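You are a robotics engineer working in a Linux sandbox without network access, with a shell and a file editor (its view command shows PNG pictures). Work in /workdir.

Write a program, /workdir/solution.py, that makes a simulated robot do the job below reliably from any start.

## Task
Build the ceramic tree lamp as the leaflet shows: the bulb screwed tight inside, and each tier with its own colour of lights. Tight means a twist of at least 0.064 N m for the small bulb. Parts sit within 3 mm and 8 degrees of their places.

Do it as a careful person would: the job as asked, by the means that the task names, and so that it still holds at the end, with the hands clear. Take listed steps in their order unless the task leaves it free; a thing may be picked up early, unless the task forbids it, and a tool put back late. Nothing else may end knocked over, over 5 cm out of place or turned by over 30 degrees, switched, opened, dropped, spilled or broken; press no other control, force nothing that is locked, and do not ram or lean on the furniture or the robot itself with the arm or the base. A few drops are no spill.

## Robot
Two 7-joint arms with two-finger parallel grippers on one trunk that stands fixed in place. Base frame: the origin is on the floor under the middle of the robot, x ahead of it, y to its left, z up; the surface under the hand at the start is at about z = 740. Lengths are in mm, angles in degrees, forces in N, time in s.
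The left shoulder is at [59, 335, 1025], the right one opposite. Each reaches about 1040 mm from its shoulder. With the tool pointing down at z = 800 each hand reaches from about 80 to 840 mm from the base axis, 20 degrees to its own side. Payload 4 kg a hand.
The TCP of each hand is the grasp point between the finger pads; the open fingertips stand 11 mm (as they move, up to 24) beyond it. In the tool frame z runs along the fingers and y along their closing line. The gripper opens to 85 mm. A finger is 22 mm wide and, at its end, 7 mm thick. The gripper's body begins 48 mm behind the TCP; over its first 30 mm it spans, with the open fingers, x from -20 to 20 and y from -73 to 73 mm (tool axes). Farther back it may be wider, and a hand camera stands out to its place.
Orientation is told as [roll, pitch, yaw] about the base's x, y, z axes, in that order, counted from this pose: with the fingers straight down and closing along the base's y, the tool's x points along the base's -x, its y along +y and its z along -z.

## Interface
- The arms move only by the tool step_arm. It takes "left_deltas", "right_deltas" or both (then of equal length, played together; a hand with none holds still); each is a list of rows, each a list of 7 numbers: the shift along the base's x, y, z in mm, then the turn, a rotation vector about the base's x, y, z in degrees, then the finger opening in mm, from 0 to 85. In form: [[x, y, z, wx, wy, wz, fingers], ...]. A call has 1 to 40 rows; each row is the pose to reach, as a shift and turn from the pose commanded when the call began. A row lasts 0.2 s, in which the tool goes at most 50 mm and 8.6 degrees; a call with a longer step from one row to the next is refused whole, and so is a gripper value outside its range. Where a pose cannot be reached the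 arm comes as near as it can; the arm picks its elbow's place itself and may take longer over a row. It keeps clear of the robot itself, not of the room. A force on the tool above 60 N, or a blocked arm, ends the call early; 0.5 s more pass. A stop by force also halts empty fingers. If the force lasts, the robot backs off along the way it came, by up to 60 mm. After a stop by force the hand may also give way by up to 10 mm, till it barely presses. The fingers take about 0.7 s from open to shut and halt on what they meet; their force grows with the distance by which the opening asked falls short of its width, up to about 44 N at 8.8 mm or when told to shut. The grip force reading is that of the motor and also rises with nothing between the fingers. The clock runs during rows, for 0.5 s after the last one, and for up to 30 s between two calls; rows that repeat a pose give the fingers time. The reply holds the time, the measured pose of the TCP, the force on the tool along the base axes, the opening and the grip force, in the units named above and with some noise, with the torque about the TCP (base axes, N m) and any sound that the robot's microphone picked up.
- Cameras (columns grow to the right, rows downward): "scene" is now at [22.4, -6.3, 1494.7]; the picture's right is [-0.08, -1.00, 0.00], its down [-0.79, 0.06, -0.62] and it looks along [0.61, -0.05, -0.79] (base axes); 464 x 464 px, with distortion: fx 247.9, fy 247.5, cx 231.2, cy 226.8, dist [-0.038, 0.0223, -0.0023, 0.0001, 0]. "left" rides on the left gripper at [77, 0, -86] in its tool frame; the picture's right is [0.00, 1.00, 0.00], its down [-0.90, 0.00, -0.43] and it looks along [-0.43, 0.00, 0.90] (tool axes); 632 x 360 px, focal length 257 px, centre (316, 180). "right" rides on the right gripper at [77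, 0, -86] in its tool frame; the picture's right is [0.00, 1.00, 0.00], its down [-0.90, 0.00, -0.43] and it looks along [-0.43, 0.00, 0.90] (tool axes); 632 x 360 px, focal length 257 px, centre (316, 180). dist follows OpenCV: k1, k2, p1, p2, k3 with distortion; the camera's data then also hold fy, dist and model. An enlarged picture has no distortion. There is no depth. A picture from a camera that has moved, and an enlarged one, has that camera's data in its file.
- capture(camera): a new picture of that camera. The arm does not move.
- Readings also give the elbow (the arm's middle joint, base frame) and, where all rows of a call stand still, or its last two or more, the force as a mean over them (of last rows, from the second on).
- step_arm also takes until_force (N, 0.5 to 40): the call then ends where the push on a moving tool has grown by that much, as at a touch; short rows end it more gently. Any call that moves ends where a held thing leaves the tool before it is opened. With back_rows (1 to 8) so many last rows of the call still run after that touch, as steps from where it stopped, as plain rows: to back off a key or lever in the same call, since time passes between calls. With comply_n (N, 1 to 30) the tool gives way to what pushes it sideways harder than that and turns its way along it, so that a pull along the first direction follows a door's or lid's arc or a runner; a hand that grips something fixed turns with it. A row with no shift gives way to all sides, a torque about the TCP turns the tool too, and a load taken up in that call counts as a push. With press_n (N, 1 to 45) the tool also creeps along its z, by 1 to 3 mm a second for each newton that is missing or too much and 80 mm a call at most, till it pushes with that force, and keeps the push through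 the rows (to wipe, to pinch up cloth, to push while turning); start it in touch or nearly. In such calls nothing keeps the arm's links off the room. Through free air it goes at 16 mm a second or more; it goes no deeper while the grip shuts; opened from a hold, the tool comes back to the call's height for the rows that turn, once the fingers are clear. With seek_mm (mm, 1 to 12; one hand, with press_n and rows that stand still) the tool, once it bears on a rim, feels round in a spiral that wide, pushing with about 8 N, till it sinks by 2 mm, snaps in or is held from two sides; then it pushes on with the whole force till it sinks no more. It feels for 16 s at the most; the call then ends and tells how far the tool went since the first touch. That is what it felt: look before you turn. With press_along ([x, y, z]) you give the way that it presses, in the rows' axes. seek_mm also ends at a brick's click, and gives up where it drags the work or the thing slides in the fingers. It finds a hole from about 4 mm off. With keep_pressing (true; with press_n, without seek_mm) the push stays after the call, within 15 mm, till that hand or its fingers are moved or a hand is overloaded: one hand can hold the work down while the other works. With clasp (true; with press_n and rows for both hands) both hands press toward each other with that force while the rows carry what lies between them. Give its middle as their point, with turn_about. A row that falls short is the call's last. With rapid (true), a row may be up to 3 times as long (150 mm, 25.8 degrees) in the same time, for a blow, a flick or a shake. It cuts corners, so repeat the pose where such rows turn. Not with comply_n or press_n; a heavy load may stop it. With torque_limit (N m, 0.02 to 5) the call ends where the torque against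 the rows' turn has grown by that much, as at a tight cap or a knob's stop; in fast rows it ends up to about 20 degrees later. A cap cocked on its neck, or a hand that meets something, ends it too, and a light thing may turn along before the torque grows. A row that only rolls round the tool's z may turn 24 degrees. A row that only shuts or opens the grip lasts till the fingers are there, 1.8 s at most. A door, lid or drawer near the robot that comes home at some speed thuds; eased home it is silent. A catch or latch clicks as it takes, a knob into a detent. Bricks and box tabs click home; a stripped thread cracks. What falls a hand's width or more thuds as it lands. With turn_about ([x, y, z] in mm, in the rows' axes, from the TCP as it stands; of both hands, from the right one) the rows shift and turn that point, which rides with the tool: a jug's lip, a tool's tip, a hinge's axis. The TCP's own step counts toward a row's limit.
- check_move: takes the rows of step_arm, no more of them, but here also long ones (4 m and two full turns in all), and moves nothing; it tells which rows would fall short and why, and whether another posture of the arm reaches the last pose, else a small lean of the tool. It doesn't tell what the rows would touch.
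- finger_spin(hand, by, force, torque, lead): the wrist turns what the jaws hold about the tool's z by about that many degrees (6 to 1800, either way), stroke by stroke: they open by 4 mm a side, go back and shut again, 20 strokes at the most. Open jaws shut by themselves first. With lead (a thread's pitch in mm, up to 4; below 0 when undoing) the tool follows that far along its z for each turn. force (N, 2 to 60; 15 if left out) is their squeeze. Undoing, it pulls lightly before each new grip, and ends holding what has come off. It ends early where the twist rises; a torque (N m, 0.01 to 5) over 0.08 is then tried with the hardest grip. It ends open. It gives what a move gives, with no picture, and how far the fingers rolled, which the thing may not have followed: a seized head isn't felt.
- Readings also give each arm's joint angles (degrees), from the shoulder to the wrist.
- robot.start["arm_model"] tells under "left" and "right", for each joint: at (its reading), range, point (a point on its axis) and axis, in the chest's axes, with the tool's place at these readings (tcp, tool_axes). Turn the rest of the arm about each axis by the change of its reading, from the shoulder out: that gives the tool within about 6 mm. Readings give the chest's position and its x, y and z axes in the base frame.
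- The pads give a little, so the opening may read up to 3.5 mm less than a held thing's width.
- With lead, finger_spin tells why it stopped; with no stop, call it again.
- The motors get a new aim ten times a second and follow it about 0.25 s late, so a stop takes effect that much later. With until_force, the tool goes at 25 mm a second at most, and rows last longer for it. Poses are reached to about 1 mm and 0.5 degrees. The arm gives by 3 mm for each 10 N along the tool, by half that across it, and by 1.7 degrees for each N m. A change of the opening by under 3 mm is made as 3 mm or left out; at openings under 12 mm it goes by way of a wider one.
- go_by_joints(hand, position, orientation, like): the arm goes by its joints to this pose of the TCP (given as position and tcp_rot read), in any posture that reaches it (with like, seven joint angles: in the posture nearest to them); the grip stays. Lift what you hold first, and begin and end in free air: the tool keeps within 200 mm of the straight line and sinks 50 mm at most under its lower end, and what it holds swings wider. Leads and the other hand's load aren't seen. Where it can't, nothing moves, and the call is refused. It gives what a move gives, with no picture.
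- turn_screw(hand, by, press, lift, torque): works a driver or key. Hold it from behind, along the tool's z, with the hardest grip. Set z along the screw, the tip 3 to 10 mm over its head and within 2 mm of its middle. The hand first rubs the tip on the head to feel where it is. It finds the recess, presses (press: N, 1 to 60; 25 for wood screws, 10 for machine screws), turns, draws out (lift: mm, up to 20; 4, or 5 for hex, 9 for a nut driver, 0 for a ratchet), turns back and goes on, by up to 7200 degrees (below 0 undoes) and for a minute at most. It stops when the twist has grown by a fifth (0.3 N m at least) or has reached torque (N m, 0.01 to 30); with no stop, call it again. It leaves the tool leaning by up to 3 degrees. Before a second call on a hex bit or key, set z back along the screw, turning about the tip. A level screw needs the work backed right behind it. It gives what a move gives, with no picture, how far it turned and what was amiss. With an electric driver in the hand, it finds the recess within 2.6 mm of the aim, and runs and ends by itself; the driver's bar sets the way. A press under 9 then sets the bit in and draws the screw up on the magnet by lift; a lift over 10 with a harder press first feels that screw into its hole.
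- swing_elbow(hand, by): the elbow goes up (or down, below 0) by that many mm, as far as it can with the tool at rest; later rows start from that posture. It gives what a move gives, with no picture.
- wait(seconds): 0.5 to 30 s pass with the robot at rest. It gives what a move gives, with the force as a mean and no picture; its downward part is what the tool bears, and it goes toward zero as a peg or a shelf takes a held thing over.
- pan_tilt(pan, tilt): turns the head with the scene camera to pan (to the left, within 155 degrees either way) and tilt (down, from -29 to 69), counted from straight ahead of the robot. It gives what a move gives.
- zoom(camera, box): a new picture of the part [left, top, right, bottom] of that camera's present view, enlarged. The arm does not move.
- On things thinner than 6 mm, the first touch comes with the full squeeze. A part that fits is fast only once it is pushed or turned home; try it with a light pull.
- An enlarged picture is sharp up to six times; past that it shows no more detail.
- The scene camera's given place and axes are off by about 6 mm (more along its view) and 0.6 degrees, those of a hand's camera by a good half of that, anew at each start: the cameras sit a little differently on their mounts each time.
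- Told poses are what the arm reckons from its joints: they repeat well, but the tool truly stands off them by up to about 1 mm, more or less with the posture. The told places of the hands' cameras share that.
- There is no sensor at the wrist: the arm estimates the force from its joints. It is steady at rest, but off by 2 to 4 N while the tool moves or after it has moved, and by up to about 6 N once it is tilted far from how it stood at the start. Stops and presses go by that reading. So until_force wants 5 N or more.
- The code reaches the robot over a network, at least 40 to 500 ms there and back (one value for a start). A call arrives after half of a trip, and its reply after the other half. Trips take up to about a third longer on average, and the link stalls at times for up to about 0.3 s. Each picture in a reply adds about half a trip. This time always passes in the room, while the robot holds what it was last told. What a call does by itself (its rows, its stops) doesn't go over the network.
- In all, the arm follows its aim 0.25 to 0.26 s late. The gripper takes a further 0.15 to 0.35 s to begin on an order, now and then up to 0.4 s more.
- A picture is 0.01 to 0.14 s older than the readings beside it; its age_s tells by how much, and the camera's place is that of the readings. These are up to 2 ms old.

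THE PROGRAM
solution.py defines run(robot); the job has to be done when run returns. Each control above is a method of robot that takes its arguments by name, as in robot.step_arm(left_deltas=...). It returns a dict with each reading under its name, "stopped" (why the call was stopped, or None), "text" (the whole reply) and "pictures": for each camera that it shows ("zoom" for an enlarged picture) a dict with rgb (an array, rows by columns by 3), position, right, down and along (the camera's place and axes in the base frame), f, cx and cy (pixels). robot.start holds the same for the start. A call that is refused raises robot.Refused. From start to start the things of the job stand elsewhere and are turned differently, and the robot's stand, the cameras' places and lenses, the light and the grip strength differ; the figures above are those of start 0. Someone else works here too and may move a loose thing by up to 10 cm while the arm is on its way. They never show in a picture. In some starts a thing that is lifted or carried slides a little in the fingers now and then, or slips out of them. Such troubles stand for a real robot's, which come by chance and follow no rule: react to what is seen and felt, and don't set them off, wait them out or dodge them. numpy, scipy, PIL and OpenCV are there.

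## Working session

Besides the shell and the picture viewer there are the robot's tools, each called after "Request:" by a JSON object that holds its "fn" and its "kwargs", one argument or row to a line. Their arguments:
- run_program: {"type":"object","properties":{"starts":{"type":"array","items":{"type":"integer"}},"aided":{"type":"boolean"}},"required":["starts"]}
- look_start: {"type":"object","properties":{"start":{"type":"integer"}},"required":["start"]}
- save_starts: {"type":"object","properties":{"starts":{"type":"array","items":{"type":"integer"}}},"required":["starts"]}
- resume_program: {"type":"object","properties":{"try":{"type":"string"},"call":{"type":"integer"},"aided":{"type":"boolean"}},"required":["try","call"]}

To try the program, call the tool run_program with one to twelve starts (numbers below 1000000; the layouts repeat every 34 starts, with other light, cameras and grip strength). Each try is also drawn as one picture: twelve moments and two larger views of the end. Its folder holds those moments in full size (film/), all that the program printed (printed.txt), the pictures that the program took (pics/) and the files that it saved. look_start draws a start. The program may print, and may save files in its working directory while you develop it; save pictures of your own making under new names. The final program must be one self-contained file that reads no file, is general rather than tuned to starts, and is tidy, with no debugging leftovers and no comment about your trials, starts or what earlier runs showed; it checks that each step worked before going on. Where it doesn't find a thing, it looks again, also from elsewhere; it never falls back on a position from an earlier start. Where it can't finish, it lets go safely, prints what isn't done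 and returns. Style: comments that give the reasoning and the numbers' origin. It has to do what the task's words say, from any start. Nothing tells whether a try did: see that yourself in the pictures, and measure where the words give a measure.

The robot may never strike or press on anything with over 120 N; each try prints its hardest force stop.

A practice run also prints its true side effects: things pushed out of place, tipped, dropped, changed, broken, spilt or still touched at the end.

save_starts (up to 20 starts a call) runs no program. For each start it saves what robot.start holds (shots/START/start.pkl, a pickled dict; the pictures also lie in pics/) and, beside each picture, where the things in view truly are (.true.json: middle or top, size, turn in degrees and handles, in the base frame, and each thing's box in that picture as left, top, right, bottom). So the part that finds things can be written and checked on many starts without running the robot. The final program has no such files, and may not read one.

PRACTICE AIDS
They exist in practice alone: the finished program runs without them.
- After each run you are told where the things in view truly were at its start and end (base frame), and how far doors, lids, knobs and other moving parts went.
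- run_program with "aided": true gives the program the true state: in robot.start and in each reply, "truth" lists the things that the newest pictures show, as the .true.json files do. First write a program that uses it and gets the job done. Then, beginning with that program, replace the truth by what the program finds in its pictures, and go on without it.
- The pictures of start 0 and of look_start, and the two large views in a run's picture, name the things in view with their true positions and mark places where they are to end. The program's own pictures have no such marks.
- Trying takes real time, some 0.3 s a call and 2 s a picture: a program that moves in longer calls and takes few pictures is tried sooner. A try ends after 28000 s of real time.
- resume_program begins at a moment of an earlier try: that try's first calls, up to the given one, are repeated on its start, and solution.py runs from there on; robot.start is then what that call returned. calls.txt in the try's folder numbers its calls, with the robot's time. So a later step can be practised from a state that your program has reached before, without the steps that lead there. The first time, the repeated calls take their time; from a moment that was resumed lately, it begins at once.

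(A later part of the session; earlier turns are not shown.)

```bash
cd /workdir/dev; cat src/h_plan.py src/i_hands.py
```

```text
# ---------------------------------------------------------------- choosing grips and views

Plan = collections.namedtuple('Plan', 'cost arm thing grasp width spread')
# Where a part is to go: any of the poses, coming straight down by `rise`.  A part with a stem or a thread
# enters a dark hole, the mouth: (its height above the seated part's foot, its bore).
Seat = collections.namedtuple('Seat', 'poses rise mouth', defaults=(26.0, None))
LEANS = (0, 4, -4, 8, -8, 16, -16, 24, -24, 32, -32, 40, 48, 56)
# The fingers come down this much wider than the part, each with its cost; the last only on what has fallen already.
SPREADS = ((16.0, 0), (8.0, 1.5), (5.0, 4))
RELEASE = 9.0                       # they let go by opening this much


def upright_at(places, yaw=0.0, sides=24):
    return [standing(place, yaw + 360 * side / sides) for place in places for side in range(sides)]


def grasps(thing, lean):
    """The hand's poses that hold the part with this lean, each with the width held and a cost for being
    shallower or less sure than the best.  Where room or reach is short, the hand can roll round a lying
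    light or bulb, and take the bulb at either end of its glass, by its thread, or from end to end.
    A lying star can only be taken by its two side points."""
    pose, shape = thing.pose, thing.shape
    if thing.lying:
        along = bearing(pose.R[:, 2])
        holds = {'star': [(40.4, 40.0, 0)],
                 'bulb': [(shape.grip, shape.width, 0), (26, shape.width, 3), (49, shape.width, 4), (5, 12.6, 4)]}
        ways = [(tool_pose(pose(height * UP), along + turn, lean, roll), width, cost + abs(roll) / 6)
                for roll in ((0,) if thing.kind == 'star' else (0, -15, 15)) for turn in (0, 180)
                for height, width, cost in holds.get(thing.kind, [(shape.grip, shape.width, 0)])]
        if thing.kind == 'bulb':
            ways += [(tool_pose(thing.middle + aside * heading(along + 90), along + turn, lean), shape.height, 3 + abs(aside) / 3)
                     for turn in (90, 270) for aside in (0, -5, 5)]
    else:
        ways = [(pose * tool_pose(shape.grip * UP, 360 * side / shape.sides, lean), shape.width, 0) for side in range(shape.sides)]
    for (hand, width, cost), depth in itertools.product(ways, shape.depths):
        yield hand.shifted(hand.R[:, 2] * (depth - fingertips(width))), width, cost + (shape.depths[0] - depth) / 3


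def strain(arm, poses, opening, points, leeway=0.0):
    """0 where the arm has ample reach and room in all these poses, more where either gets short, and
    infinite past the limits.  Those are drawn tight for plans, and have some leeway for what is found there."""
    slack = min(arm.slack(pose) for pose in poses)
    if slack < -2 - 2 * leeway:
        return math.inf
    gap = math.inf
    for pose in poses:
        gap = min(gap, clearance(pose, opening, points, 6), forearm_gap(arm, pose, points) - 15)
        if gap < 0.7 - 0.6 * leeway:
            return math.inf
    return max(0, 12 - slack) / 6 + (6 - gap) / 2 + 4 * (slack < 1) + 4 * (gap < 1.5)


def in_sight(eye, targets, points):
    """Whether none of the points lies on the lines of sight to the targets, but for their last 12."""
    for target in np.atleast_2d(targets):
        way = unit(eye - target)
        along = points @ way - target @ way
        between = (along > 12) & (along < norm(eye - target))
        if (np.linalg.norm(points[between] - target - along[between, None] * way, axis=1) < 5).any():
            return False
    return True


def placing_cost(arm, kind, place, width, goal, rise, points, leeway=0.0):
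    """The cost of setting a part down at the goal with the hand at `place`."""
    _, lean, roll = attitude(place)
    if abs(roll) > 20 or abs(lean) > 85:
        return math.inf
    poses = [place, place.shifted(UP * rise), place.shifted(-STANDOFF * place.R[:, 2])]
    cost = strain(arm, poses, width + RELEASE, points, leeway) + abs(lean) / 16
    if cost < math.inf and kind in LIGHTS:
        cost += 2 * (not in_sight(arm.camera(poses[1]).p, goal.p + STEM * UP, points))
        cost += arm.slack(poses[1].shifted(35 * UP)) < 0                # it can't come in over the tree
    return cost + 2 * (kind in ('star', *LIGHTS) and 12 < lean < 50)     # the part would hide its own stem


def plan_move(arms, fee, thing, seat, points, limit=math.inf, known=None):
    """The cheapest way under the limit, or None, for one hand to take the part and set it into the
    seat.  fee(arm, pose) is an added cost at either end; `known` keeps the costs of placing between calls."""
    best, around = Plan(limit, *[None] * 5), np.vstack([points, thing.skin])
    known = {} if known is None else known
    for lean, arm in itertools.product(LEANS, arms):
        for grasp, width, cost in grasps(thing, lean):
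            cost += fee(arm, grasp) + abs(lean) / 16 + abs(wrap(attitude(grasp)[0] - arm.outward(grasp.p))) / 300
            if cost >= best.cost:
                continue
            back = -STANDOFF * grasp.R[:, 2]
            poses = [grasp, grasp.shifted(back / 2), grasp.shifted(back), grasp.shifted(30 * UP)]
            tight, spread = math.inf, None
            for wider, risk in SPREADS[:2 + thing.lying]:
                if risk < tight and (total := risk + strain(arm, poses, width + wider, points)) < tight:
                    tight, spread = total, wider
            cost += tight
            if cost >= best.cost or clearance(grasp, width + 5, around, 1) < 1:
                continue
            hand = thing.pose.inverse() * grasp
            for goal in seat.poses:
                place = goal * hand
                key = (arm.side, *np.round(place.p), *np.round(place.R[:, 0], 1))
                if key not in known:
                    known[key] = fee(arm, place) + placing_cost(arm, thing.kind, place, width, goal, seat.rise, points)
                if cost + known[key] < best.cost:
                    best = Plan(cost + known[key], arm, thing, grasp, width, spread)
    return best if best.arm else None


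def vantages(arm, targets, points, distance):
    """Poses from which the hand's camera sees the targets from above, the best first."""
    middle = np.mean(targets, axis=0)
    turn = attitude(arm.aim)[0]
    options = []
    for swing, lean, far, high in itertools.product(range(-150, 180, 30), (8, 22, 36), (1, 1.3, 1.7), (0.3, 0.55)):
        R = tool_pose(middle, turn + swing, lean).R
        pose = Frame(middle - R @ CAMERA(far * distance * unit(np.array([0, -high, 1.0]))), R)
        steep = angle_between(arm.camera(pose).p - middle, UP)
        options.append((abs(swing) / 90 + 4 * far + max(0, steep - 15) / 8 + norm(pose.p - arm.aim.p) / 300, pose))
    for _, pose in sorted(options, key=lambda option: option[0]):
        if is_free(arm, pose, points, 16):
            camera = arm.camera(pose)
            seen = camera.inverse()(targets)
            if np.all(np.abs(seen[:, :2] / seen[:, 2:]) < (1.15, 0.66)) and in_sight(camera.p, targets, points):
                yield pose


def peeps(arm, targets, points):
    """Poses near the present one, and turned alike, from which the camera sees the targets past the load."""
    axes = about('z', attitude(arm.aim)[0])
    fingers = skin_of(box_corners(hand_boxes(round(arm.opening))[:8]), 4)
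    screen = np.vstack([arm.load.pose(arm.load.shape.skin), fingers])
    for shift in sorted(itertools.product((0, -20, 20, -40, 40), (0, -35, 35, -55, 55), (0, 20, 40)), key=norm)[1:]:
        pose = arm.aim.shifted(axes @ shift)
        seen = arm.camera(pose).inverse()(targets)
        if (np.all(np.abs(seen[:, :2] / seen[:, 2:]) < (1.1, 0.62)) and is_free(arm, pose, points, 12, -4)
                and in_sight(arm.camera(pose).p, targets, np.vstack([points, pose(screen)]))):
            yield pose

# ---------------------------------------------------------------- taking parts

class Taker(Bench):
    def __init__(self, robot):
        super().__init__(robot)
        self.failures = []                  # (arm, pose) where taking or placing has failed in the present step

    def fee(self, arm, pose):
        """Changing arms and calibrating a camera take time; what failed is likely to fail again."""
        alike = sum(arm is other and norm(pose.p - failed.p) < 15 and norm(pose.R - failed.R) < 0.7
                    for other, failed in self.failures)
        return 0.35 * (arm is not self.busy) + 0.75 * (arm.white is None) + 2 * alike

    def nearest_arm(self, place):
        return max(self.arms, key=lambda arm: arm.slack(tool_pose(place, arm.outward(place))) + 15 * (arm is self.busy))

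    def look_at(self, arm, targets, frame=None, distance=170.0, skip=0):
        """Goes where the targets are in view and takes a picture that shows the points `frame`."""
        if arm.white is None:
            self.calibrate(arm)
        for pose in itertools.islice(vantages(arm, targets, self.obstacles(), distance), 3 * skip, 3 * skip + 4):
            try:
                self.travel(arm, pose)
            except NoWay:
                continue
            arm.rest()
            return arm.look(targets if frame is None else frame)
        raise NoWay(f'the {arm.side} hand finds no place to look from')

    def refit(self, view, thing):
        """Corrects a loose part's pose by a picture.  Tells whether the part was seen well enough."""
        if thing.aslant:
            thing.pose, count = fit_by_holes(view, thing, np.eye(3), np.array([3.0, 3, 1.5, 2, 2, 3]))
            self.last_refit = count  #D
            return count >= min(2, len(thing.shape.holes))
        mask = self.mask_for(view, thing.shape.colour, thing)
        fitted, overlap = fit_on_level(view, mask, thing)
        if 0.2 < overlap < 0.75 and thing.kind in ('star', *LIGHTS):        # it may have fallen, or lie otherwise
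            other, better = identify(view, mask, view.project(fitted.middle), [thing.kind], self.tray.pose)
            if other.lying and better > max(0.78, overlap + 0.1) and view.shows(other.skin).all():
                fitted, overlap = other, better
        seen = overlap > 0.55 and view.shows(fitted.middle)
        exact = fit_exactly(view, fitted if seen else thing, 10)
        self.last_refit = (overlap, exact is not None)  #D
        pose = exact or (fitted.pose if seen and thing.kind != 'bulb' else None)
        thing.pose = pose or thing.pose
        return pose is not None

    def measure(self, arm, thing):
        """Looks at the part's neighbours, then closely at the part.  Any of them may have been moved."""
        arm.rest()
        view = arm.look()
        for other in self.loose:
            if other.kind in LIGHTS and norm(other.middle - thing.middle) < 120:
                self.refit(view, other)
        rec('wide', arm, view, self, self.loose)  #D
        if not self.failures[:-1] and any(norm(other.middle - thing.middle) < 70 + other.shape.radius
                                          for colour in ('green', *LIGHTS) for other in self.strangers(view, colour, STOCK)):
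            raise Trouble(f'something has been moved near the {thing}')
        view = arm.look(thing.surroundings)
        before = thing.pose  #D
        if not self.refit(view, thing):
            rec('unseen', arm, view, self, [thing], self.last_refit)  #D
            self.loose.remove(thing)
            raise Trouble(f'the {thing} is not where it was')
        rec('close', arm, view, self, [thing], self.last_refit, thing.pose.p - before.p, wrap(thing.pose.yaw - before.yaw))  #D

    def find_tier(self, arm, lost):
        """Looks down from several sides for a tier that has slipped out.  Returns its pose, or None."""
        top, views = lost.pose((lost.shape.height + 15) * UP), []
        for pose in vantages(arm, top + circle(50, count=4), self.obstacles(), 170):
            if all(angle_between(arm.camera(pose).p - top, view.camera.p - top) > 16 for view in views):
                with contextlib.suppress(NoWay):
                    self.travel(arm, pose)
                    arm.rest()
                    views.append(arm.look(lost.pose.p + circle(lost.shape.radius + 60)))
                    found = fit_tier_in_space(views, lost.kind, lost.pose.p)
                    rec('space', arm, views[-1], self, [Thing(lost.kind, found)] if found else [], lost.pose.p, found and (found.p, found.tilt))  #D
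                    if found or len(views) == 6:
                        return found
        return None

    def at_hand(self, kind):
        """The loose parts of a kind.  If none is known, a hand looks from above
        where the head can't see: first behind the lamp, then all round."""
        middle = self.tree[0].pose.p if self.tree else self.centre
        for far, way in itertools.product((140, 280), (0, 60, -60, 120, -120, 180)):
            spot = middle + far * heading(bearing(middle) + way)
            on_table = np.all(self.table[:, :2] @ spot[:2] + self.table[:, 2] < 40)
            if on_table and all(thing.kind != kind for thing in self.loose):
                with contextlib.suppress(NoWay):
                    view = self.look_at(self.nearest_arm(spot + 100 * UP), [spot], spot + circle(160), distance=250)
                    self.discover(view)
                    rec('search', self.busy, view, self, self.loose, len(self.loose))  #D
        things = [thing for thing in self.loose if thing.kind == kind]
        if not things:
            raise Trouble(f'no {Thing(kind, None)} is in sight')
        return things

    def take(self, plan):
        """Goes to the part, measures it, takes it and lifts it."""
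        arm, thing = plan.arm, plan.thing
        hand = thing.pose.inverse() * plan.grasp
        say('take', thing, arm.side, plan.cost, np.array(attitude(plan.grasp)), plan.grasp.p, plan.width, plan.spread)  #D
        if arm.white is None:
            self.calibrate(arm)
        self.failures.append((arm, plan.grasp))
        arm.grip = min(85.0, plan.width + plan.spread)
        self.travel(arm, plan.grasp.shifted(-STANDOFF * plan.grasp.R[:, 2]))
        self.measure(arm, thing)
        grasp = thing.pose * hand
        back = -grasp.R[:, 2]
        if norm(grasp.p - plan.grasp.p) > 12 or norm(grasp.R - plan.grasp.R) > 0.3 or strain(
                arm, [grasp, grasp.shifted(20 * back)], arm.grip, self.obstacles(thing), leeway=1) == math.inf:
            raise NoWay(f'the grip on the {thing} has to be chosen anew')
        arm.follow(arm.line(grasp.shifted(0.8 * STANDOFF * back), 10))
        if arm.step(arm.line(grasp.shifted(8 * back), 5) + [grasp.shifted(k * back) for k in (5, 2.5, 0)], until_force=10):
            say(txt(self))  #D
            arm.back_off()
            raise Trouble(f'the fingers met something on their way to the {thing}')
        arm.fingers(0.0)
        if abs(arm.opening - plan.width) > 4:
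            say(txt(self))  #D
            arm.fingers(min(85.0, plan.width + plan.spread))
            arm.back_off()
            raise Trouble(f'the fingers did not close on the {thing}')
        self.failures.pop()
        self.loose.remove(thing)
        self.hazard = np.zeros((0, 3))
        if thing.kind == 'star' and not thing.lying:            # the pads turn its faces to lie on them
            thing.pose = standing(thing.pose.p, arm.pose.yaw)
        arm.load = Thing(thing.kind, arm.pose.inverse() * thing.pose)
        self.check_load(arm, carried=False)
        arm.follow(arm.line(arm.aim.shifted(30 * UP), 8))

    def check_load(self, arm, carried, also=()):
        """Measures how the part sits in the fingers, in a picture that also shows the points given.
        One picture can't tell a shift ahead from a slide downward: a part that still stands on
        the table can only be off ahead, and one that has been carried may have slid, before or after it was turned."""
        arm.rest()
        arm.check_grip()
        held, axes = arm.held, about('z', attitude(arm.pose)[0])
        view = arm.look(np.vstack([held.surroundings, *also]))
        if not carried:
            arm.lift_axes = arm.pose.R.T @ axes
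        if held.shape.holes is not None:
            spread = (0.3, 0.3, 1.5, 0.3, 2, 0.5) if carried else (1.5, 2, 0.1, 0.3, 0.5, 2)
            pose, fit = fit_by_holes(view, held, axes, np.array(spread))
        else:
            shifts = [(0, 0), (-1.2, 1.2), (-14, 1.5)] if carried else [(-2.4, 2.4), (-2.1, 2.1), (0, 0)]
            ranges, lifted = shifts + [(0, 0), (-12 * carried, 12 * carried), (0, 0)], arm.pose.R @ arm.lift_axes
            ways = [axes, lifted] if angle_between(lifted[:, 2], UP) > 20 else [axes]
            pose, fit = max((fit_by_edges(view, held, way, ranges) for way in ways), key=lambda fitted: fitted[1])
        rec('hover' if carried else 'gripped', arm, view, self, [Thing(held.kind, pose)], fit, axes.T @ (pose.p - held.pose.p), axes.T @ Rotation.from_matrix(pose.R @ held.pose.R.T).as_rotvec(degrees=True), arm.opening)  #D
        if fit > 0.45:
            arm.load.pose = arm.pose.inverse() * pose
        return view
```

```bash
cd /workdir/dev; cat src/j_put.py
```

```text
# ---------------------------------------------------------------- setting parts down

class Setter(Taker):
    def choose_goal(self, arm, seat):
        """The seat's pose that suits the grip best."""
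        points, hand = self.obstacles(), arm.load.pose.inverse()
        costs = [placing_cost(arm, arm.load.kind, goal * hand, arm.opening, goal, seat.rise, points, leeway=1)
                 + self.fee(arm, goal * hand) + abs(wrap((goal * hand).yaw - arm.aim.yaw)) / 300 for goal in seat.poses]
        if min(costs, default=math.inf) == math.inf:
            raise NoWay(f'the {arm.load} does not reach its place in this grip')
        return seat.poses[np.argmin(costs)]

    def aim(self, arm, seat):
        """Brings the load over the seat and measures both there.  Returns the load's goal."""
        def hover():
            return (goal * arm.load.pose.inverse()).shifted(seat.rise * UP)

        goal = self.choose_goal(arm, seat)
        say('put', arm.load, goal.p, np.array(attitude(hover())))  #D
        self.failures.append((arm, goal * arm.load.pose.inverse()))
        self.travel(arm, hover())
        self.failures.pop()
        if seat.mouth is None:
            self.check_load(arm, carried=True)
        else:
            height, bore = seat.mouth
            mouth = standing(goal.p + height * UP)
            around = mouth(circle(2 * bore.radius + 8))
            view = self.check_load(arm, carried=True, also=[around])
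            view.paint(view.hidden, arm.held.pieces, 1)
            found = find_hole(view, mouth, bore, 6)
            rec('mouth', arm, view, self, [], None if found is None else found - mouth.p)  #D
            if found is None:               # the load or a finger may hide it
                found = self.peep(arm, mouth, bore, around)
                self.travel(arm, hover())
                self.check_load(arm, carried=True)
            goal = goal.shifted(found - mouth.p)
        arm.follow(arm.line(hover(), 4))
        return goal

    def peep(self, arm, mouth, bore, around):
        """Looks for the mouth from a little aside.  If no such view can be had, the last measurement stands."""
        poses = list(itertools.islice(peeps(arm, mouth(circle(1.3 * bore.radius, count=8)), self.obstacles()), 0, 5, 4))
        for pose in poses:
            self.travel(arm, pose)
            arm.rest()
            view = arm.look(around)
            found = find_hole(view, mouth, bore, 8)
            rec('mouth2', arm, view, self, [], None if found is None else found - mouth.p)  #D
            if found is not None:
                return found
        if poses:
            raise Trouble(f'the hole for the {arm.load} is not where it was')
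        return mouth.p

    def feel_home(self, arm, place):
        """Lowers the load till it bears.  Where it stops short, it is tried again a little to each side."""
        start = 14.0
        for offset in np.vstack([np.zeros(3), circle(1.7, count=6)[[0, 3, 1, 4, 2, 5]], circle(3.4, count=10)]):
            spot = place.shifted(offset)
            arm.follow(arm.line(spot.shifted(start * UP), 5))
            stopped = arm.step(arm.line(spot.shifted(-10 * UP), 1.0), until_force=6)
            high = arm.pose.p[2] - place.p[2]
            say('  feel', offset, stopped and stopped[:30], high, arm.read('ft_force'), arm.opening)  #D
            arm.check_grip()
            if high < -8:
                raise Trouble(f'nothing bears the {arm.load} in its place')
            if high < 4.5:                  # a miss leaves it 7 or more high
                return
            start = high + 3
            arm.follow([spot.shifted(start * UP)])
        raise Stuck(f'the {arm.load} does not go home')

    def stir_home(self, arm, place):
        """Sets a light into a tier.  That tips under less force than the arm can feel, so the stem
        is stirred round just inside the rim, to find the hole, and stops 1 short of its seat."""
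        arm.follow(arm.line(place.shifted((STEM + 4) * UP), 4))
        rim = place.shifted((STEM - 2.5) * UP)
        arm.follow(arm.line(rim, 2) + [rim.shifted(offset) for offset in circle(1.3, count=6)] + [rim])
        stopped = arm.step(arm.line(place.shifted(UP), 1.5), until_force=7)
        arm.rest(); rec('deep', arm, arm.look(arm.held.surroundings), self, [arm.held], stopped, arm.pose.p - place.p, arm.read('ft_force'))  #D
        if arm.pose.p[2] - place.p[2] > 7:
            raise Stuck(f'the {arm.load} does not go home')

    def let_go(self, arm):
        """Opens the fingers and draws them back.  Returns the part that was held."""
        thing = arm.held
        arm.fingers(min(85.0, arm.opening + RELEASE))
        arm.load = None
        return thing

    def seats_aside(self, thing, lying):
        """Where a part can wait, the roomiest places first: on bare table between the other things,
        or in the tray's free holes if it is to stand on its stem."""
        shape, points = thing.shape, self.obstacles(thing, self.tray)
        on_stem = shape.fallen is not None and not lying
        if on_stem:
            spots = self.tray.pose(np.vstack([TRAY_HOLES, TRAY_STAR_HOLE]))
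            least, apart = shape.radius + 8, 40
        else:
            points = np.vstack([points, self.tray.skin])
            spots = plane_grid(standing(self.tray.pose((0, 120, TABLE - TRAY_TOP))), 400, 12).reshape(-1, 3)
            inside = -(spots[:, :2] @ self.table[:, :2].T + self.table[:, 2]).max(1)
            spots = spots[inside > max(15, 0.6 * shape.radius)]
            least, apart = max(shape.radius, shape.height / 2) + 10, 60
        room = KDTree(points[points[:, 2] < TABLE + 80, :2]).query(spots[:, :2])[0]
        far = np.min([np.linalg.norm(spots - arm.shoulder, axis=1) for arm in self.arms], axis=0)
        chosen = []
        for i in np.argsort(0.15 * np.abs(far - 560) - np.minimum(room - least, 55)):
            if room[i] > least and len(chosen) < 6 and all(norm(spots[i] - spot) > apart for spot in chosen):
                chosen.append(spots[i])
        if on_stem:
            return [Seat(upright_at([spot - STEM * UP], self.tray.pose.yaw), mouth=(STEM, TRAY_HOLE)) for spot in chosen]
        rest = Frame()
        if lying:                           # a round part keeps the side up that is up now
            R = thing.pose.R
            R = about('z', -bearing(R[:, 2])) @ R if abs(thing.pose.tilt - 90) < 20 else shape.fallen
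            rest = Frame(-(np.vstack(shape.pieces) @ R[2]).min() * UP - R[:, 2] * shape.height / 2, R)
        return [Seat([frame * rest for frame in upright_at([spot])]) for spot in chosen]

    def set_aside(self, arm, seat):
        goal = self.aim(arm, seat)
        self.feel_home(arm, goal * arm.load.pose.inverse())
        self.loose.append(Thing(self.let_go(arm).kind, goal))
        arm.back_off()

    def put_away(self, arm):
        """Sets the load down wherever that can be done in the present grip."""
        for lying in {'bulb': [True], 'star': [False, True], **dict.fromkeys(LIGHTS, [False, True])}.get(arm.load.kind, [False]):
            for seat in self.seats_aside(arm.held, lying):
                with contextlib.suppress(NoWay):
                    return self.set_aside(arm, seat)
        raise Trouble(f'there is no place to set the {arm.load} down')

    def plan_stopover(self, thing, seat, limit):
        """Where no one grip suits both the part and its seat, it is set down on the way and taken anew.
        Returns the plan for the first move and its seat, if either move costs less than the limit."""
        points, known, lying = self.obstacles(thing), {}, thing.lying
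        firsts = [(plan.cost, aside) for aside in self.seats_aside(thing, lying)
                  if (plan := plan_move(self.arms, self.fee, thing, aside, points, limit))]
        for _, aside in sorted(firsts, key=lambda first: first[0] > min(cost for cost, _ in firsts) + 1):
            costs = []
            for pose in aside.poses[:24 if lying else 24 // thing.shape.sides]:
                onward = plan_move(self.arms, self.fee, Thing(thing.kind, pose), seat, points,
                                   min(limit, min(costs, default=math.inf) + 1.5), known)
                costs.append(onward.cost if onward else math.inf)
            good = [pose for pose, cost in zip(aside.poses, itertools.cycle(costs)) if cost < min(costs) + 1.5]
            aside = aside._replace(poses=good)
            plan = plan_move(self.arms, self.fee, thing, aside, points, limit) if good else None
            if plan:
                return plan, aside
        return None

    def make_room(self, things):
        """Sets the nearest neighbour of these parts that can be moved farther from them.  Tells whether there was one."""
        def gap(other, place):
            return cdist([place[:2]], np.vstack([thing.skin[:, :2] for thing in things])).min() - other.shape.radius

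        others = [other for other in self.loose if other not in things and other.kind != 'base' and gap(other, other.middle) < 60]
        for other in sorted(others, key=lambda other: gap(other, other.middle)):
            for aside in self.seats_aside(other, other.lying):
                if gap(other, aside.poses[0].p) > gap(other, other.middle) + 15:
                    plan = plan_move(self.arms, self.fee, other, aside, self.obstacles(other))
                    if plan:
                        say('make room', other, aside.poses[0].p, gap(other, aside.poses[0].p))  #D
                        self.take(plan)
                        self.set_aside(plan.arm, aside)
                        return True
        return False

    def bring(self, kind, seat, lying):
        """Takes one of the standing or lying parts of this kind in a grip that suits the seat.  Returns the arm."""
        for _ in range(4):
            things = [thing for thing in self.loose if thing.kind == kind and thing.lying == lying]
            best = None
            for thing in sorted(things, key=lambda thing: norm(thing.middle - seat.poses[0].p)):
                best = plan_move(self.arms, self.fee, thing, seat, self.obstacles(thing),
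                                 best.cost if best else math.inf) or best
            # Turning a part upright costs about 7 at best.  A stopover has to be plainly better.
            limit = best.cost - 2.5 if best else math.inf
            ways = (self.plan_stopover(thing, seat, limit) for thing in things if limit > 4 + 5 * lying)
            stopover = next(filter(None, ways), None)
            if stopover:
                say('stopover; direct', best and best.cost)  #D
                self.take(stopover[0])
                self.set_aside(stopover[0].arm, stopover[1])
            elif best:
                self.take(best)
                return best.arm
            elif not (things and self.make_room(things)):
                break
        raise Trouble(f'no hand can bring the {Thing(kind, None)} to its place')

    def fetch(self, kind, seat):
        """Takes a part of this kind for the seat.  Returns the arm.  Fallen lights and a
        fallen star are first stood up in the tray, where there is room for a leaning hand."""
        things = self.at_hand(kind)
        if kind != 'bulb' and all(thing.lying for thing in things):
            holes = self.seats_aside(things[0], lying=False)
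            holes = holes[0]._replace(poses=[pose for hole in holes[:3] for pose in hole.poses])
            self.set_aside(self.bring(kind, holes, lying=True), holes)
        return self.bring(kind, seat, lying=kind == 'bulb')
```

```bash
cd /workdir/dev; cat src/k_build.py
```

```text
# ---------------------------------------------------------------- building the lamp

class Builder(Setter):
    def __init__(self, robot):
        super().__init__(robot)
        self.measured = False               # whether a hand has measured the base where it stands now
        self.switch = None                  # the way that the switch faces, counted from the base's x axis
        self.screwed = 0.0                  # how far the bulb has been turned
        self.tight = False

    def part(self, kind):
        return next(thing for thing in self.tree if thing.kind == kind)

    def steps_left(self):
        """The parts that are not on the lamp yet, in the leaflet's order."""
        kinds = ['base', 'bulb', *(kind for tier, colour in zip(TIERS, self.colours or LIGHTS)
                                   for kind in (tier, *[colour] * 4)), 'tip', 'star']
        for thing in self.tree:
            kinds.remove(thing.kind)
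        return kinds

    def seat_for(self, kind):
        base = self.part('base').pose
        if kind == 'bulb':                  # it stands 9 deep in the socket before its thread bites
            return Seat(upright_at([base(37 * UP)]), mouth=(9.0, SOCKET))
        if kind == 'star':                  # on the leaflet it faces the way that the switch does
            return Seat(upright_at([self.part('tip').pose((42 - STEM) * UP)], base.yaw + self.switch + 90, 2),
                        mouth=(STEM, CAP_HOLE))
        if kind in LIGHTS:
            tier = self.part(TIERS[self.colours.index(kind)])
            places = [place for place in tier.pose(tier.shape.sockets - STEM * UP)
                      if all(norm(place - thing.pose.p) > 10 for thing in self.tree)]
            return Seat(upright_at(places), mouth=(STEM - CHAMFER, HOLE))
        stack = ('base', *TIERS, 'tip')
        below = self.part(stack[stack.index(kind) - 1])
        # Each collar has 2 degrees of play, which is not to add up.  The large tier comes down over the bulb.
        yaw = below.pose.yaw + np.clip(wrap(base.yaw - below.pose.yaw, 90), -1, 1)
        return Seat(upright_at([below.pose(below.shape.shoulder * UP)], yaw, 4), 68.0 if kind == 'large' else 26.0)

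    # ---- the base and the bulb

    def move_base(self, pose):
        base, *bulb = self.tree
        base.pose = pose
        for thing in bulb:
            thing.pose = standing((*pose.p[:2], thing.pose.p[2]))

    def measure_base(self):
        """The base stays where it stands.  It may turn along as the bulb gets tight, so its switch is looked for after that."""
        if not self.tree:
            self.tree.append(self.at_hand('base')[0])
            self.loose.remove(self.tree[0])
        base = self.part('base')
        arm = self.nearest_arm(base.pose(90 * UP))
        view = self.look_at(arm, base.pose(circle(23, 46, 4)), base.skin)
        pose = fit_base(view, base.pose, 25)
        rec('base', arm, view, self, self.tree, pose and pose.p, pose and pose.yaw)  #D
        if pose is None:
            raise Trouble('the base is not where it was')
        self.move_base(pose)
        if self.tight:
            self.switch = self.find_switch(arm, base)
            say('switch', wrap(self.tree[0].pose.yaw + self.switch))  #D
        self.measured = True

    def follow_base(self, view):
        """Till the first tier is on, the base may be moved like any loose thing."""
        built, self.tree = self.tree, []
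        found = self.strangers(view, 'white', ['base'])
        self.tree = built
        if found and norm(found[0].pose.p - built[0].pose.p) > 4:
            self.move_base(found[0].pose)
            self.measured = False

    def find_switch(self, arm, base):
        """The switch is in line with one side of the boss.  The head sees the near sides, a hand the others."""
        def look(view):
            for way in list(unknown):
                side = standing(base.pose.p, base.pose.yaw + way)
                if in_sight(view.camera.p, side((62, 0, 10)), self.obstacles(base)):
                    seen = shows_switch(view, side)
                    if seen is not None:
                        unknown[:] = [way] if seen else [other for other in unknown if other != way]
                    if seen:
                        return

        unknown = [0, 90, 180, 270]
        look(self.head_look(base.surroundings))
        for skip, way in itertools.product((0, 1), list(unknown)):
            if len(unknown) > 1 and way in unknown:
                side = standing(base.pose.p, base.pose.yaw + way)
                with contextlib.suppress(NoWay):
                    look(self.look_at(arm, side([(135, 0, 10)]), side(circle(30, 10, x=62)), skip=skip))
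        if len({way % 180 for way in unknown}) != 1:
            raise Trouble('the switch on the base is not in sight')
        return unknown[0]

    def screw_tight(self):
        """Turns the bulb till the twist rises to 0.1 N m twice running: that is well over the 0.064 asked
        for, and under the 0.15 at which the base would turn along on the table.  The thread has a
        pitch of 2.7 and is about 860 degrees long.  Its end is met in short strokes, as a stop takes effect
        late; a bulb that jams much sooner is cocked, and is set anew."""
        bulb = self.part('bulb')
        place = bulb.pose((29 + fingertips(bulb.shape.width)) * UP)
        arm = self.nearest_arm(place)
        if arm.white is None:
            self.calibrate(arm)
        arm.grip = bulb.shape.width + 20
        grasp = tool_pose(place, arm.outward(place))
        self.travel(arm, grasp.shifted(STANDOFF * UP))
        if arm.step(arm.line(grasp, 4), until_force=10):
            arm.back_off()
            raise Trouble('the fingers met something on their way to the bulb')
        arm.fingers(0.0)
        if abs(arm.opening - bulb.shape.width) > 4:
            arm.fingers(bulb.shape.width + 20)
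            arm.back_off()
            self.tree.remove(bulb)
            raise Trouble('the bulb is not in its socket')
        stops = 0
        while stops < 2 and self.screwed < 1500:
            by = float(np.clip(820 - self.screwed, 12, 360)) if not stops else 12
            reply = self.link.call('finger_spin', hand=arm.side, by=by, force=15, torque=0.1, lead=2.7)
            say('  spin', arm.pose.p, arm.pose.yaw, reply['fingers rolled'], reply['stopped'])  #D
            stops = stops + 1 if 'twist' in (reply['stopped'] or '') else 0
            self.screwed += max(10, abs(reply['fingers rolled']))
        if stops < 2 or self.screwed < 650:
            self.unscrew(arm)
            raise Stuck('the bulb does not run true in its thread')
        self.tight, self.measured = True, False
        bulb.pose = bulb.pose.shifted(-7 * UP)
        arm.aim = arm.pose
        arm.fingers(bulb.shape.width + 20)
        arm.back_off()
        arm.unwind(0)

    def unscrew(self, arm):
        """Ends with the bulb in the fingers, over its socket."""
        bulb = self.part('bulb')
        self.link.call('finger_spin', hand=arm.side, by=-min(self.screwed, 1000) - 180, force=15, lead=-2.7)
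        say('  unscrew', txt(self))  #D
        self.screwed, arm.aim = 0.0, arm.pose
        arm.fingers(0.0)
        self.tree.remove(bulb)
        arm.load = Thing('bulb', arm.pose.inverse() * standing(arm.pose.p - (29 + fingertips(bulb.shape.width)) * UP))
        arm.step(arm.line(arm.aim.shifted(20 * UP), 2), until_force=5)

    # ---- the other parts

    def add(self, kind):
        """Fetches a part, unless it is in a hand already, sets it on the lamp and checks it there."""
        seat = self.seat_for(kind)
        arm = self.busy if self.busy and self.busy.load else self.fetch(kind, seat)
        goal = self.aim(arm, seat)
        (self.stir_home if kind in LIGHTS else self.feel_home)(arm, goal * arm.load.pose.inverse())
        self.tree.append(Thing(self.let_go(arm).kind, goal))
        arm.back_off()
        self.check(arm, self.tree[-1])

    def check(self, arm, thing):
        """Takes a part off the lamp's list again, and raises Trouble, unless it is seen in its place."""
        if thing.kind == 'bulb':            # it hides the socket; its turning will show more
            mouth = self.part('base').pose * Frame(46 * UP)
            view = self.look_at(arm, [thing.pose(59 * UP)], mouth(circle(40)))
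            rec('socket', arm, view, self, [thing], find_hole(view, mouth, SOCKET, 4))  #D
            if find_hole(view, mouth, SOCKET, 4) is not None:
                self.tree.remove(thing)
                raise Trouble('the bulb is not in its socket')
        else:
            (self.check_ornament if thing.shape.holes is None else self.check_tier)(arm, thing)

    def check_ornament(self, arm, thing):
        """Makes sure that a light or the star stands in its place, if need be from a second side."""
        def shows(view):
            fitted, overlap = fit_on_level(view, self.mask_for(view, thing.shape.colour, thing), thing)
            pose, fit = fit_by_edges(view, thing, np.eye(3), [(-2.4, 2.4)] * 2 + [(0, 0)] * 4)
            rec('placed', arm, view, self, [Thing(thing.kind, pose)], overlap, fit, pose.p - thing.pose.p, fitted.pose.p - thing.pose.p)  #D
            return overlap > 0.6 and norm(fitted.pose.p - thing.pose.p) < 3.5 or fit > 0.6

        arm.rest()
        if not (shows(arm.look(thing.surroundings)) or shows(self.look_at(arm, [thing.middle], thing.surroundings, skip=1))):
            self.tree.remove(thing)
            raise Trouble(f'the {thing} is not in its place')

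    def check_tier(self, arm, thing):
        """Measures a tier or the tip from above.  One that sits high or aslant counts as loose again."""
        view = self.look_at(arm, thing.pose(thing.shape.holes), thing.skin)
        pose, count = fit_by_holes(view, thing, np.eye(3), np.array([5.0, 5, 5, 3, 3, 5]))
        exact = fit_exactly(view, thing, 6)
        rec('seated', arm, view, self, [Thing(thing.kind, pose)], count, pose.p - thing.pose.p, pose.tilt, exact and exact.p - thing.pose.p, exact and wrap(exact.yaw - thing.pose.yaw, 90))  #D
        if exact is None or abs(pose.p[2] - thing.pose.p[2]) > 4 or pose.tilt > 4:
            self.tree.remove(thing)
            if count:
                self.loose.append(Thing(thing.kind, pose))
            raise Trouble(f'the {thing} does not sit in its place')
        thing.pose = standing(exact.p, exact.yaw if thing.kind in TIERS else thing.pose.yaw)

    def inspect(self):
        """A last look, for a light that has come out again."""
        view = self.overview()
        rec('end', None, view, self, [], [str(t) for t in self.tree if t.kind in LIGHTS and self.is_gone(view, t)])  #D
        self.tree = [thing for thing in self.tree if thing.kind not in LIGHTS or not self.is_gone(view, thing)]
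        if self.steps_left():
            raise Trouble('a light is missing from the lamp')

    # ---- the whole job

    def advance(self, tries):
        """Does what is due next, for which so many tries have failed."""
        if self.table is None:
            self.take_stock(aside=8 * tries * (-1) ** tries)
            say('ready', self.colours, [str(t) for t in self.loose if t.pose.tilt > 20], len(self.loose))  #D
        elif not self.measured:
            self.measure_base()
        elif 'bulb' not in self.steps_left() and not self.tight:
            self.screw_tight()
        elif self.steps_left():
            self.add(self.steps_left()[0])
        if not self.steps_left():
            self.inspect()

    def follow_fall(self, arm):
        """A part that slips out over its seat may drop right into it, and a tier may come to lean on anything."""
        lost, arm.lost = arm.lost, None
        arm.rest(2)
        arm.step(arm.line(arm.aim.shifted(40 * UP), 10))
        pose = self.find_tier(arm, lost) if lost.kind in TIERS else lost.pose
        if pose is None:
            if norm((lost.pose.p - self.tree[0].pose.p)[:2]) < 250:
                self.hazard = self.tree[0].pose(skin_of([lathe((0, 100), (lost.pose.p[2] + 75 - TABLE, 100))], 10))
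            return
        goals = self.seat_for(lost.kind).poses if lost.kind == self.steps_left()[0] else []
        goal = min(goals, key=lambda goal: norm(goal.p - pose.p) + norm(goal.R - pose.R), default=None)
        if goal and norm((goal.p - pose.p)[:2]) < 6 and (lost.kind not in TIERS or pose.p[2] < goal.p[2] + 4):
            self.tree.append(Thing(lost.kind, goal))
            self.check(arm, self.tree[-1])
        elif lost.kind in TIERS:
            self.loose.append(Thing(lost.kind, standing((*pose.p[:2], TABLE), pose.yaw) if pose.p[2] < TABLE + 3 else pose))

    def recover(self, trouble, tries):
        """A part in the hand gets a second try as it is held; then it is set down.
        After that, and after any other surprise, the whole table is looked at anew."""
        arm = self.busy
        if arm and arm.lost:
            self.follow_fall(arm)
        if arm and arm.is_tangled():
            arm.unwind(max(thing.skin[:, 2].max() for thing in (self.tray, *self.tree)) + 130)
        if arm and arm.load:
            arm.rest()
            arm.check_grip()
            if isinstance(trouble, Stuck) and arm.load.kind == 'tip':       # its square is hard to see
                arm.load.pose = arm.load.pose * standing((0, 0, 0), 45)
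            if tries % 2 and not isinstance(trouble, NoWay):
                return
            self.put_away(arm)
        if self.table is not None and not (isinstance(trouble, NoWay) and tries % 2):
            view = self.overview()
            if 0 < len(self.tree) <= 2:
                self.follow_base(view)
            self.survey(view)

    def build(self):
        """Goes through the steps.  The tenth trouble in a row without getting further ends the job."""
        self.clear_the_view()
        trouble, tries, furthest = None, 0, 0
        while self.steps_left():
            try:
                if trouble:
                    self.recover(trouble, tries)
                checkpoint(self)  #D
                self.advance(tries)
                trouble = None
            except Trouble as new:
                trouble, tries = new, tries + 1
                if tries == 10:
                    raise
                print(f'Trying again: {trouble}.')
                say('TROUBLE', self.busy and (self.busy.pose.p, self.busy.opening))  #D
            done = (self.table is not None) + len(self.tree) + self.tight
            if not trouble and done > furthest:
                furthest, tries, self.failures = done, 0, []

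    def retire(self):
        """Sets down what is held and takes the hand away, as far as that can be done."""
        with contextlib.suppress(Trouble):
            if self.busy and self.busy.load:
                self.put_away(self.busy)
            self.park()


def run(robot):
    begin(robot)  #D
    if RESUME: Builder.__init__ = lambda s, r: None  #D
    builder = Builder(robot)
    if RESUME: builder = resumed(robot)  #D
    try:
        builder.build()
        print('The lamp is built.')
    except Trouble as trouble:
        builder.retire()
        left = [str(Thing(kind, None)) for kind in builder.steps_left()]
        print(f'Given up: {trouble}.  Not on the lamp: {", ".join(left)}.' + ('' if builder.tight else '  The bulb is not tight.'))
    finish(builder)  #D
```

```bash
cd /workdir/dev; cat v.py; echo ------; cat t65.py; echo -----; cat drop.py drop1.py; echo ----; cat dbg.py; cat sr.py
```

```text
import sys,pickle,json,glob; sys.path.insert(0,'/workdir/dev')
from PIL import Image
for _f in sorted(glob.glob('/workdir/dev/src/*.py')): exec(compile(open(_f).read(),_f,'exec'))
np.set_printoptions(precision=2,suppress=True,linewidth=200)
def load(f,fix=None):
    p=json.load(open(f.replace('.png','.json'))); p['rgb']=np.array(Image.open(f).convert('RGB')); return View(p,fix or Frame())
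def show(ims,cols=3,w=None,out='/workdir/dev/z.png'):
    a=[]
    for x in ims:
        x=np.asarray(x)
        if x.dtype!=np.uint8: x=(np.clip(x,0,1)*255).astype(np.uint8) if x.max()<=1.5 else np.clip(x,0,255).astype(np.uint8)
        x=Image.fromarray(x).convert('RGB')
        a.append(x.resize((w,int(x.height*w/x.width)),Image.LANCZOS) if w else x)
    w=max(x.width for x in a); h=max(x.height for x in a); W=Image.new('RGB',(w*min(cols,len(a)),h*((len(a)+cols-1)//cols)))
    for i,x in enumerate(a): W.paste(x,((i%cols)*w,(i//cols)*h))
    W.save(out)
def overlay(v,pieces,im=None,col=(255,0,255)):
    im=v.rgb.copy() if im is None else im
    for pc in pieces: cv2.polylines(im,[cv2.convexHull((v.project(pc)*16).astype(np.int32))],True,col,1,cv2.LINE_AA,4)
    return im
def offline(view,white=None):
    B=Bench.__new__(Bench); B.loose=[];B.tree=[];B.arms=[]; B.centre=view.at_height(view.size/2,790); view.white=white_of(view.rgb) if white is None else white; B.take_in_fixtures(view); return B
class FakeArm(Arm):
    def __init__(s,side):
        s.side=side; s.sign=1 if side=='left' else -1; s.shoulder=np.array([59.,335*s.sign,1025]); s.fix=Frame(); s.grip=40; s.load=None; s.white=1
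def offline(view,white=None):
    B=Worker.__new__(Worker); B.loose=[];B.tree=[];B.arms=[FakeArm('left'),FakeArm('right')]; B.busy=None; B.centre=view.at_height(view.size/2,790); view.white=white_of(view.rgb) if white is None else white; B.take_in_fixtures(view); B.survey(view)
    B.table=ConvexHull(np.vstack([B.leaflet[:2],*B.tray.pieces,*(t.pose.p for t in B.loose)])[:,:2]).equations; return B
def dplan(p):
    if p is None: return 'NONE'
    pl=p.goal*(p.thing.pose.inverse()*p.grasp); a=attitude(p.grasp); b=attitude(pl); return f"{p.thing.kind[:3]}:{p.arm.side[0]}{p.cost:.1f} w{p.width:.0f}+{p.spread:.0f} t{wrap(a[0]-p.arm.outward(p.grasp.p)):.0f} l{a[1]:.0f} > t{wrap(b[0]-p.arm.outward(pl.p)):.0f} l{b[1]:.0f}"
def layout(s):
    d=pickle.load(open(f'/workdir/dev/lay{s}.pkl','rb')); B=Worker.__new__(Worker); B.tree=[]; B.arms=[FakeArm('left'),FakeArm('right')]; B.busy=None
    B.loose=[Thing(k,Frame(p,R)) for k,p,R in d['loose']]; B.tray=Thing('tray',Frame(*d['tray'])); B.leaflet,B.backdrop,B.table,B.centre=d['leaflet'],d['backdrop'],d['table'],d['centre']; return B
def records(run):
    for d in pickle.load(open(f'/workdir/runs/{run}/data.pkl','rb')):
        v=View(d['view'],Frame(*d['fix']),d['white']); v.tag=d['tag']; v.hand=Frame(*d['hand']); v.opening=d['opening']
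        v.load=d['load'] and Thing(d['load'][0],Frame(*d['load'][1:])); v.held=v.load and Thing(v.load.kind,v.hand*v.load.pose); v.tree=[Thing(k,Frame(p,R)) for k,p,R in d['tree']]
        v.paint(v.hidden,v.hand(box_corners(hand_boxes(round(v.opening))[:8])),1,wider=0.012*v.f)
        yield v
def crop(v,im,pts,size=(200,300)):
    uv=v.project(pts); m=(uv.min(0)+uv.max(0))/2; s=size[1]/np.ptp(uv[:,1])
    return cv2.warpAffine(im,np.array([[s,0,size[0]/2-s*m[0]],[0,s,size[1]/2-s*m[1]]]),size)
def unpack(t): return t and Thing(t[0],Frame(t[1],t[2]))
def recs(run,which=None):
    D=pickle.load(open(f'/workdir/runs/{run}/recs.pkl','rb'))
    for d in D['recs']:
        if which is not None and d['n'] not in which and d['tag'] not in which: continue
        v=View(dict(d['view'],rgb=np.array(Image.open(f"/workdir/runs/{run}/rec/{d['n']}.jpg"))),white=d['white']); v.camera=Frame(*d['camera'])
        v.n,v.tag,v.info,v.opening,v.side,v.run=d['n'],d['tag'],d['info'],d['opening'],d['side'],run
        v.things=[unpack(t) for t in d['things']]; v.load=unpack(d['load'])
        B=Builder.__new__(Builder); B.arms=[FakeArm('left'),FakeArm('right')]; B.failures=[]; B.busy=None; B.hazard=np.zeros((0,3))
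        B.tree,B.loose,B.tray=[unpack(t) for t in d['tree']],[unpack(t) for t in d['loose']],unpack(d['tray'])
        for k in ('leaflet','backdrop','table','centre','colours','switch'): setattr(B,k,D[k])
        v.B=B
        if d['hand']:
            v.hand=Frame(*d['hand']); v.paint(v.hidden,v.hand(box_corners(hand_boxes(round(v.opening))[:8])),1,wider=0.012*v.f)
            v.arm=B.busy=B.arms[d['side']=='right']; v.arm.aim=v.hand; v.arm.load=v.load; v.arm.grip=0 if v.load else v.opening; v.arm.fix=(v.hand*CAMERA).inverse()*v.camera
        yield v
def rec(*a): pass
def say(*a): print(*a)
def drawn(v,things=None):
    im=overlay(v,[p for t in (v.things if things is None else things) for p in t.pieces if (t.middle-v.camera.p)@v.camera.R[:,2]>40])
    cv2.putText(im,f'{v.run} #{v.n} {v.tag}',(4,16),0,.55,(255,255,255),2); cv2.putText(im,f'{v.run} #{v.n} {v.tag}',(4,16),0,.55,(0,0,0)); return im
def pic(f):
    p=json.load(open(f.replace('.png','.json'))); p['rgb']=np.array(Image.open(f).convert('RGB')); return p
def mosaic(run,nth=0):
    fs=sorted(glob.glob(f'/workdir/runs/{run}/pics/*.png')); i=[k for k,f in enumerate(fs) if f.endswith('scene.png')][1+nth]
    tiles=[pic(f) for f in fs[i+1:i+10]]; first,width=tiles[0],len(tiles[0]['rgb']); margin=int(.9*width)
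    large=View(dict(first,rgb=np.zeros((width+2*margin,)*2+(3,),np.uint8),cx=first['cx']+margin,cy=first['cy']+margin),white=white_of(pic(fs[2])['rgb']))
    for tile in map(View,tiles[::-1]):
        ratio=large.f/tile.f; cv2.warpAffine(tile.rgb,np.c_[ratio*np.eye(2),large.middle-ratio*tile.middle],tuple(large.size),large.rgb,borderMode=cv2.BORDER_TRANSPARENT)
    return large
------
from v import *
import itertools
def white_spots(view, near):
    scale=view.scale(near)
    r,g,b=view.channels
    white=np.uint8((b>0.75*r)&(b>0.72*g)&(g>0.9*r)&(g>0.42*np.percentile(r[::4,::4],85))&(view.hidden==0))
    size=2*round(2.6*scale)+1
    disc=cv2.getStructuringElement(cv2.MORPH_ELLIPSE,(size,size))
    white=cv2.morphologyEx(cv2.morphologyEx(white,cv2.MORPH_OPEN,np.ones((3,3),np.uint8))|0,cv2.MORPH_CLOSE,disc)
    white=cv2.morphologyEx(white,cv2.MORPH_OPEN,disc)
    return [b.mean(0) for b in blobs(white,40*scale**2) if len(b)<500*scale**2],white
if __name__=='__main__':
  ims=[]
  for run,ns in [(374,(18,19,20)),(375,(13,91,92)),(376,(55,56)),(377,(94,95)),(378,(13,14)),(379,(17,19)),(381,(18,20))]:
    for v in recs(f'030_start{run}',ns):
        near=np.array([float(x) for x in v.info.split('[')[1].split(']')[0].split()])
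        im=drawn(v,[]); sp,w=white_spots(v,near)
        im[w>0]=(255,128,255)
        for s in sp: cv2.circle(im,tuple(int(x) for x in s),3,(0,0,0),-1)
        ims.append(im)
  show(ims,4,500)
-----

# ---- DEV: drops parts on purpose to exercise the recovery
def drop_hook(choose):
    travel=Bench.travel; state={}
    def t2(s,arm,goal):
        if 'plan' not in state:
            state['plan']=choose(np.random.default_rng(int(abs(sum(s.link.robot.start['left_position'])+sum(s.link.robot.start['pictures']['scene']['position']))*100) if not RESUME else SEED)); say('DROP plan',str(state['plan']))
        if arm.load and arm.load.kind in state['plan'] and s.tree and norm((goal*arm.load.pose).p[:2]-s.tree[0].pose.p[:2])<80:
            back=state['plan'].pop(arm.load.kind)
            poses=route(arm,goal,s.obstacles()); fine=[arm.aim]
            for p in poses: fine+=arm.between(fine[-1],p,12)
            here=next(p for p in fine if norm((p.p-goal.p)[:2])<=back+0.5)
            k=next(i for i,p in enumerate(poses) if norm((p.p-goal.p)[:2])<=back+0.5)
            arm.follow(poses[:k]+[here]); say('DROP',arm.load,back,arm.held.pose.p)
            arm.fingers(arm.opening+10); arm.grip=0.0
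            arm.follow(poses[k:k+2]); arm.rest(1); arm.check_grip()
        return travel(s,arm,goal)
    Bench.travel=t2
SEED=0
drop_hook(lambda r:{**{k:int(r.choice([0,6,12,20,30,45,60,80])) for k in TIERS}, str(r.choice(LIGHTS)):int(r.choice([0,20,60,150]))})
----


# ---- DEV helpers
import sys,pickle,time,os
np.set_printoptions(precision=1,suppress=True,linewidth=200)
DEV=dict(calls=0,recs=[],t0=time.time())
def fmt(x):
    if isinstance(x,(float,np.floating)): return f'{x:.2f}'
    if isinstance(x,np.ndarray): return '['+' '.join(f'{v:.1f}' for v in x.ravel())+']'
    if isinstance(x,(tuple,list)): return '('+' '.join(map(fmt,x))+')'
    return str(x)
def say(*a):
    print(f"{DEV['link'].readings['time']:5.0f}" if 'link' in DEV else '',*map(fmt,a))
def begin(robot):
    sys.stdout=open('log.txt','w',buffering=1); os.makedirs('rec',exist_ok=True); DEV['jf']=open('joints.txt','w',buffering=1)
    init=Link.__init__
    def i2(s,r): init(s,r); DEV['link']=s
    Link.__init__=i2
    call=Link.call
    def c2(s,control,**k):
        r=call(s,control,**k); DEV['calls']+=1
        if control in('step_arm','swing_elbow','go_by_joints','finger_spin'):
            side=k.get('hand') or ('left' if 'left_deltas' in k else 'right'); DEV['jf'].write(f"{DEV['calls']} {control} {side} {r[side+'_joint angles']} {r[side+'_position']}\n")
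        if 'out of reach' in r['text']: say('   REACH',[l for l in r['text'].split('\n') if 'out of reach' in l])
        for l in r['text'].split('\n'):
            if 'heard' in l: say('   HEARD',l)
        if r.get('stopped') and 'until_force' not in k and control!='finger_spin': say('   STOP',control,r['stopped'])
        return r
    Link.call=c2
def pack(t): return (t.kind,t.pose.p,t.pose.R)
def rec(tag,arm,v,B,things,*info):
    n=len(DEV['recs']); say(f'  #{n}',tag,*info)
    cv2.imwrite(f'rec/{n}.jpg',v.rgb[:,:,::-1],[cv2.IMWRITE_JPEG_QUALITY,95,cv2.IMWRITE_JPEG_SAMPLING_FACTOR,cv2.IMWRITE_JPEG_SAMPLING_FACTOR_444])
    DEV['recs'].append(dict(n=n,tag=tag,view=dict(position=v.told.p,right=v.told.R[:,0],down=v.told.R[:,1],along=v.told.R[:,2],f=v.f,cx=v.middle[0]+.5,cy=v.middle[1]+.5),
        camera=(v.camera.p,v.camera.R),white=v.white,side=arm and arm.side,hand=arm and (arm.pose.p,arm.pose.R),opening=arm and arm.opening,load=arm and arm.load and pack(arm.load),
        things=[pack(t) for t in things],tree=[pack(t) for t in B.tree],loose=[pack(t) for t in B.loose],tray=pack(B.tray),info=fmt(info)))
    pickle.dump(dict(recs=DEV['recs'],leaflet=B.leaflet,backdrop=B.backdrop,table=getattr(B,'table',None),centre=B.centre,colours=B.colours,switch=B.switch),open('recs.pkl','wb'))
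def truth(B,name):
    T=B.link.readings.get('truth') or []; T=T['things'] if isinstance(T,dict) else T
    return [{k:t[k] for k in ('centre','yaw','tilt','foot_top_z') if k in t} for t in T if name in t['name']]
def txt(B,arm=None):
    other={'left':'right','right':'left'}.get((arm or B.busy or B.arms[0]).side)
    return ' | '.join(l for l in B.link.readings['text'].split('\n') if not any(k in l for k in ('joint angles','elbow:','chest','head pan','truth',other+'_','time:')))
def finish(B):
    say('END real',time.time()-DEV['t0'],'cpu',time.process_time())
    if B.tree and B.steps_left():
        try:
            v=B.head_look(np.vstack([t.skin for t in B.tree])); rec('end',None,v,B,[])
        except Exception as e: say('no end picture',e)
def checkpoint(B):
    def flat(x):
        if isinstance(x,Frame): return ('F',x.p,x.R)
        if isinstance(x,Thing): return ('T',x.kind,flat(x.pose))
        if isinstance(x,Arm): return ('A',x.side)
        if isinstance(x,list): return ('L',[flat(y) for y in x])
        if isinstance(x,tuple): return ('U',[flat(y) for y in x])
        return ('V',x)
    st=dict(B={k:flat(v) for k,v in B.__dict__.items() if k not in('link','arms')},arms=[{k:flat(v) for k,v in a.__dict__.items() if k!='link'} for a in B.arms],model=B.link.robot.start.get('arm_model'))
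    os.makedirs('cp',exist_ok=True); pickle.dump(st,open(f"cp/{DEV['calls']}.pkl",'wb')); say('== step',(B.steps_left()+['end'])[0],'after call',DEV['calls'])
def resumed(robot):
    import base64
    st=pickle.loads(base64.b64decode(RESUME)); B=Builder.__new__(Builder); B.link=Link(robot); B.arms=[Arm.__new__(Arm),Arm.__new__(Arm)]
    def full(x):
        k=x[0]
        return Frame(x[1],x[2]) if k=='F' else Thing(x[1],full(x[2])) if k=='T' else B.arms[x[1]=='right'] if k=='A' else [full(y) for y in x[1]] if k=='L' else tuple(full(y) for y in x[1]) if k=='U' else x[1]
    for a,d in zip(B.arms,st['arms']): a.link=B.link; a.__dict__.update({k:full(v) for k,v in d.items()})
    B.__dict__.update(DEFAULTS); B.__dict__.update({k:full(v) for k,v in st['B'].items()}); B.clear_the_view=lambda:None; DEV['calls']=RESUME_CALL
    return B
RESUME=None; DEFAULTS=dict(hazard=np.zeros((0,3)),measured=True); Arm.lost=None; Arm.lift_axes=np.eye(3)
# sr.py cols w run n n n [run n n ...] : recorded views with overlays -> z.png
from v import *
cols,w=int(sys.argv[1]),int(sys.argv[2]); ims=[]; run=None
for a in sys.argv[3:]:
    if '_start' in a: run=a
    else: ims+=[drawn(v) for v in recs(run,[int(a) if a.isdigit() else a])]
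show(ims,cols,w)
```

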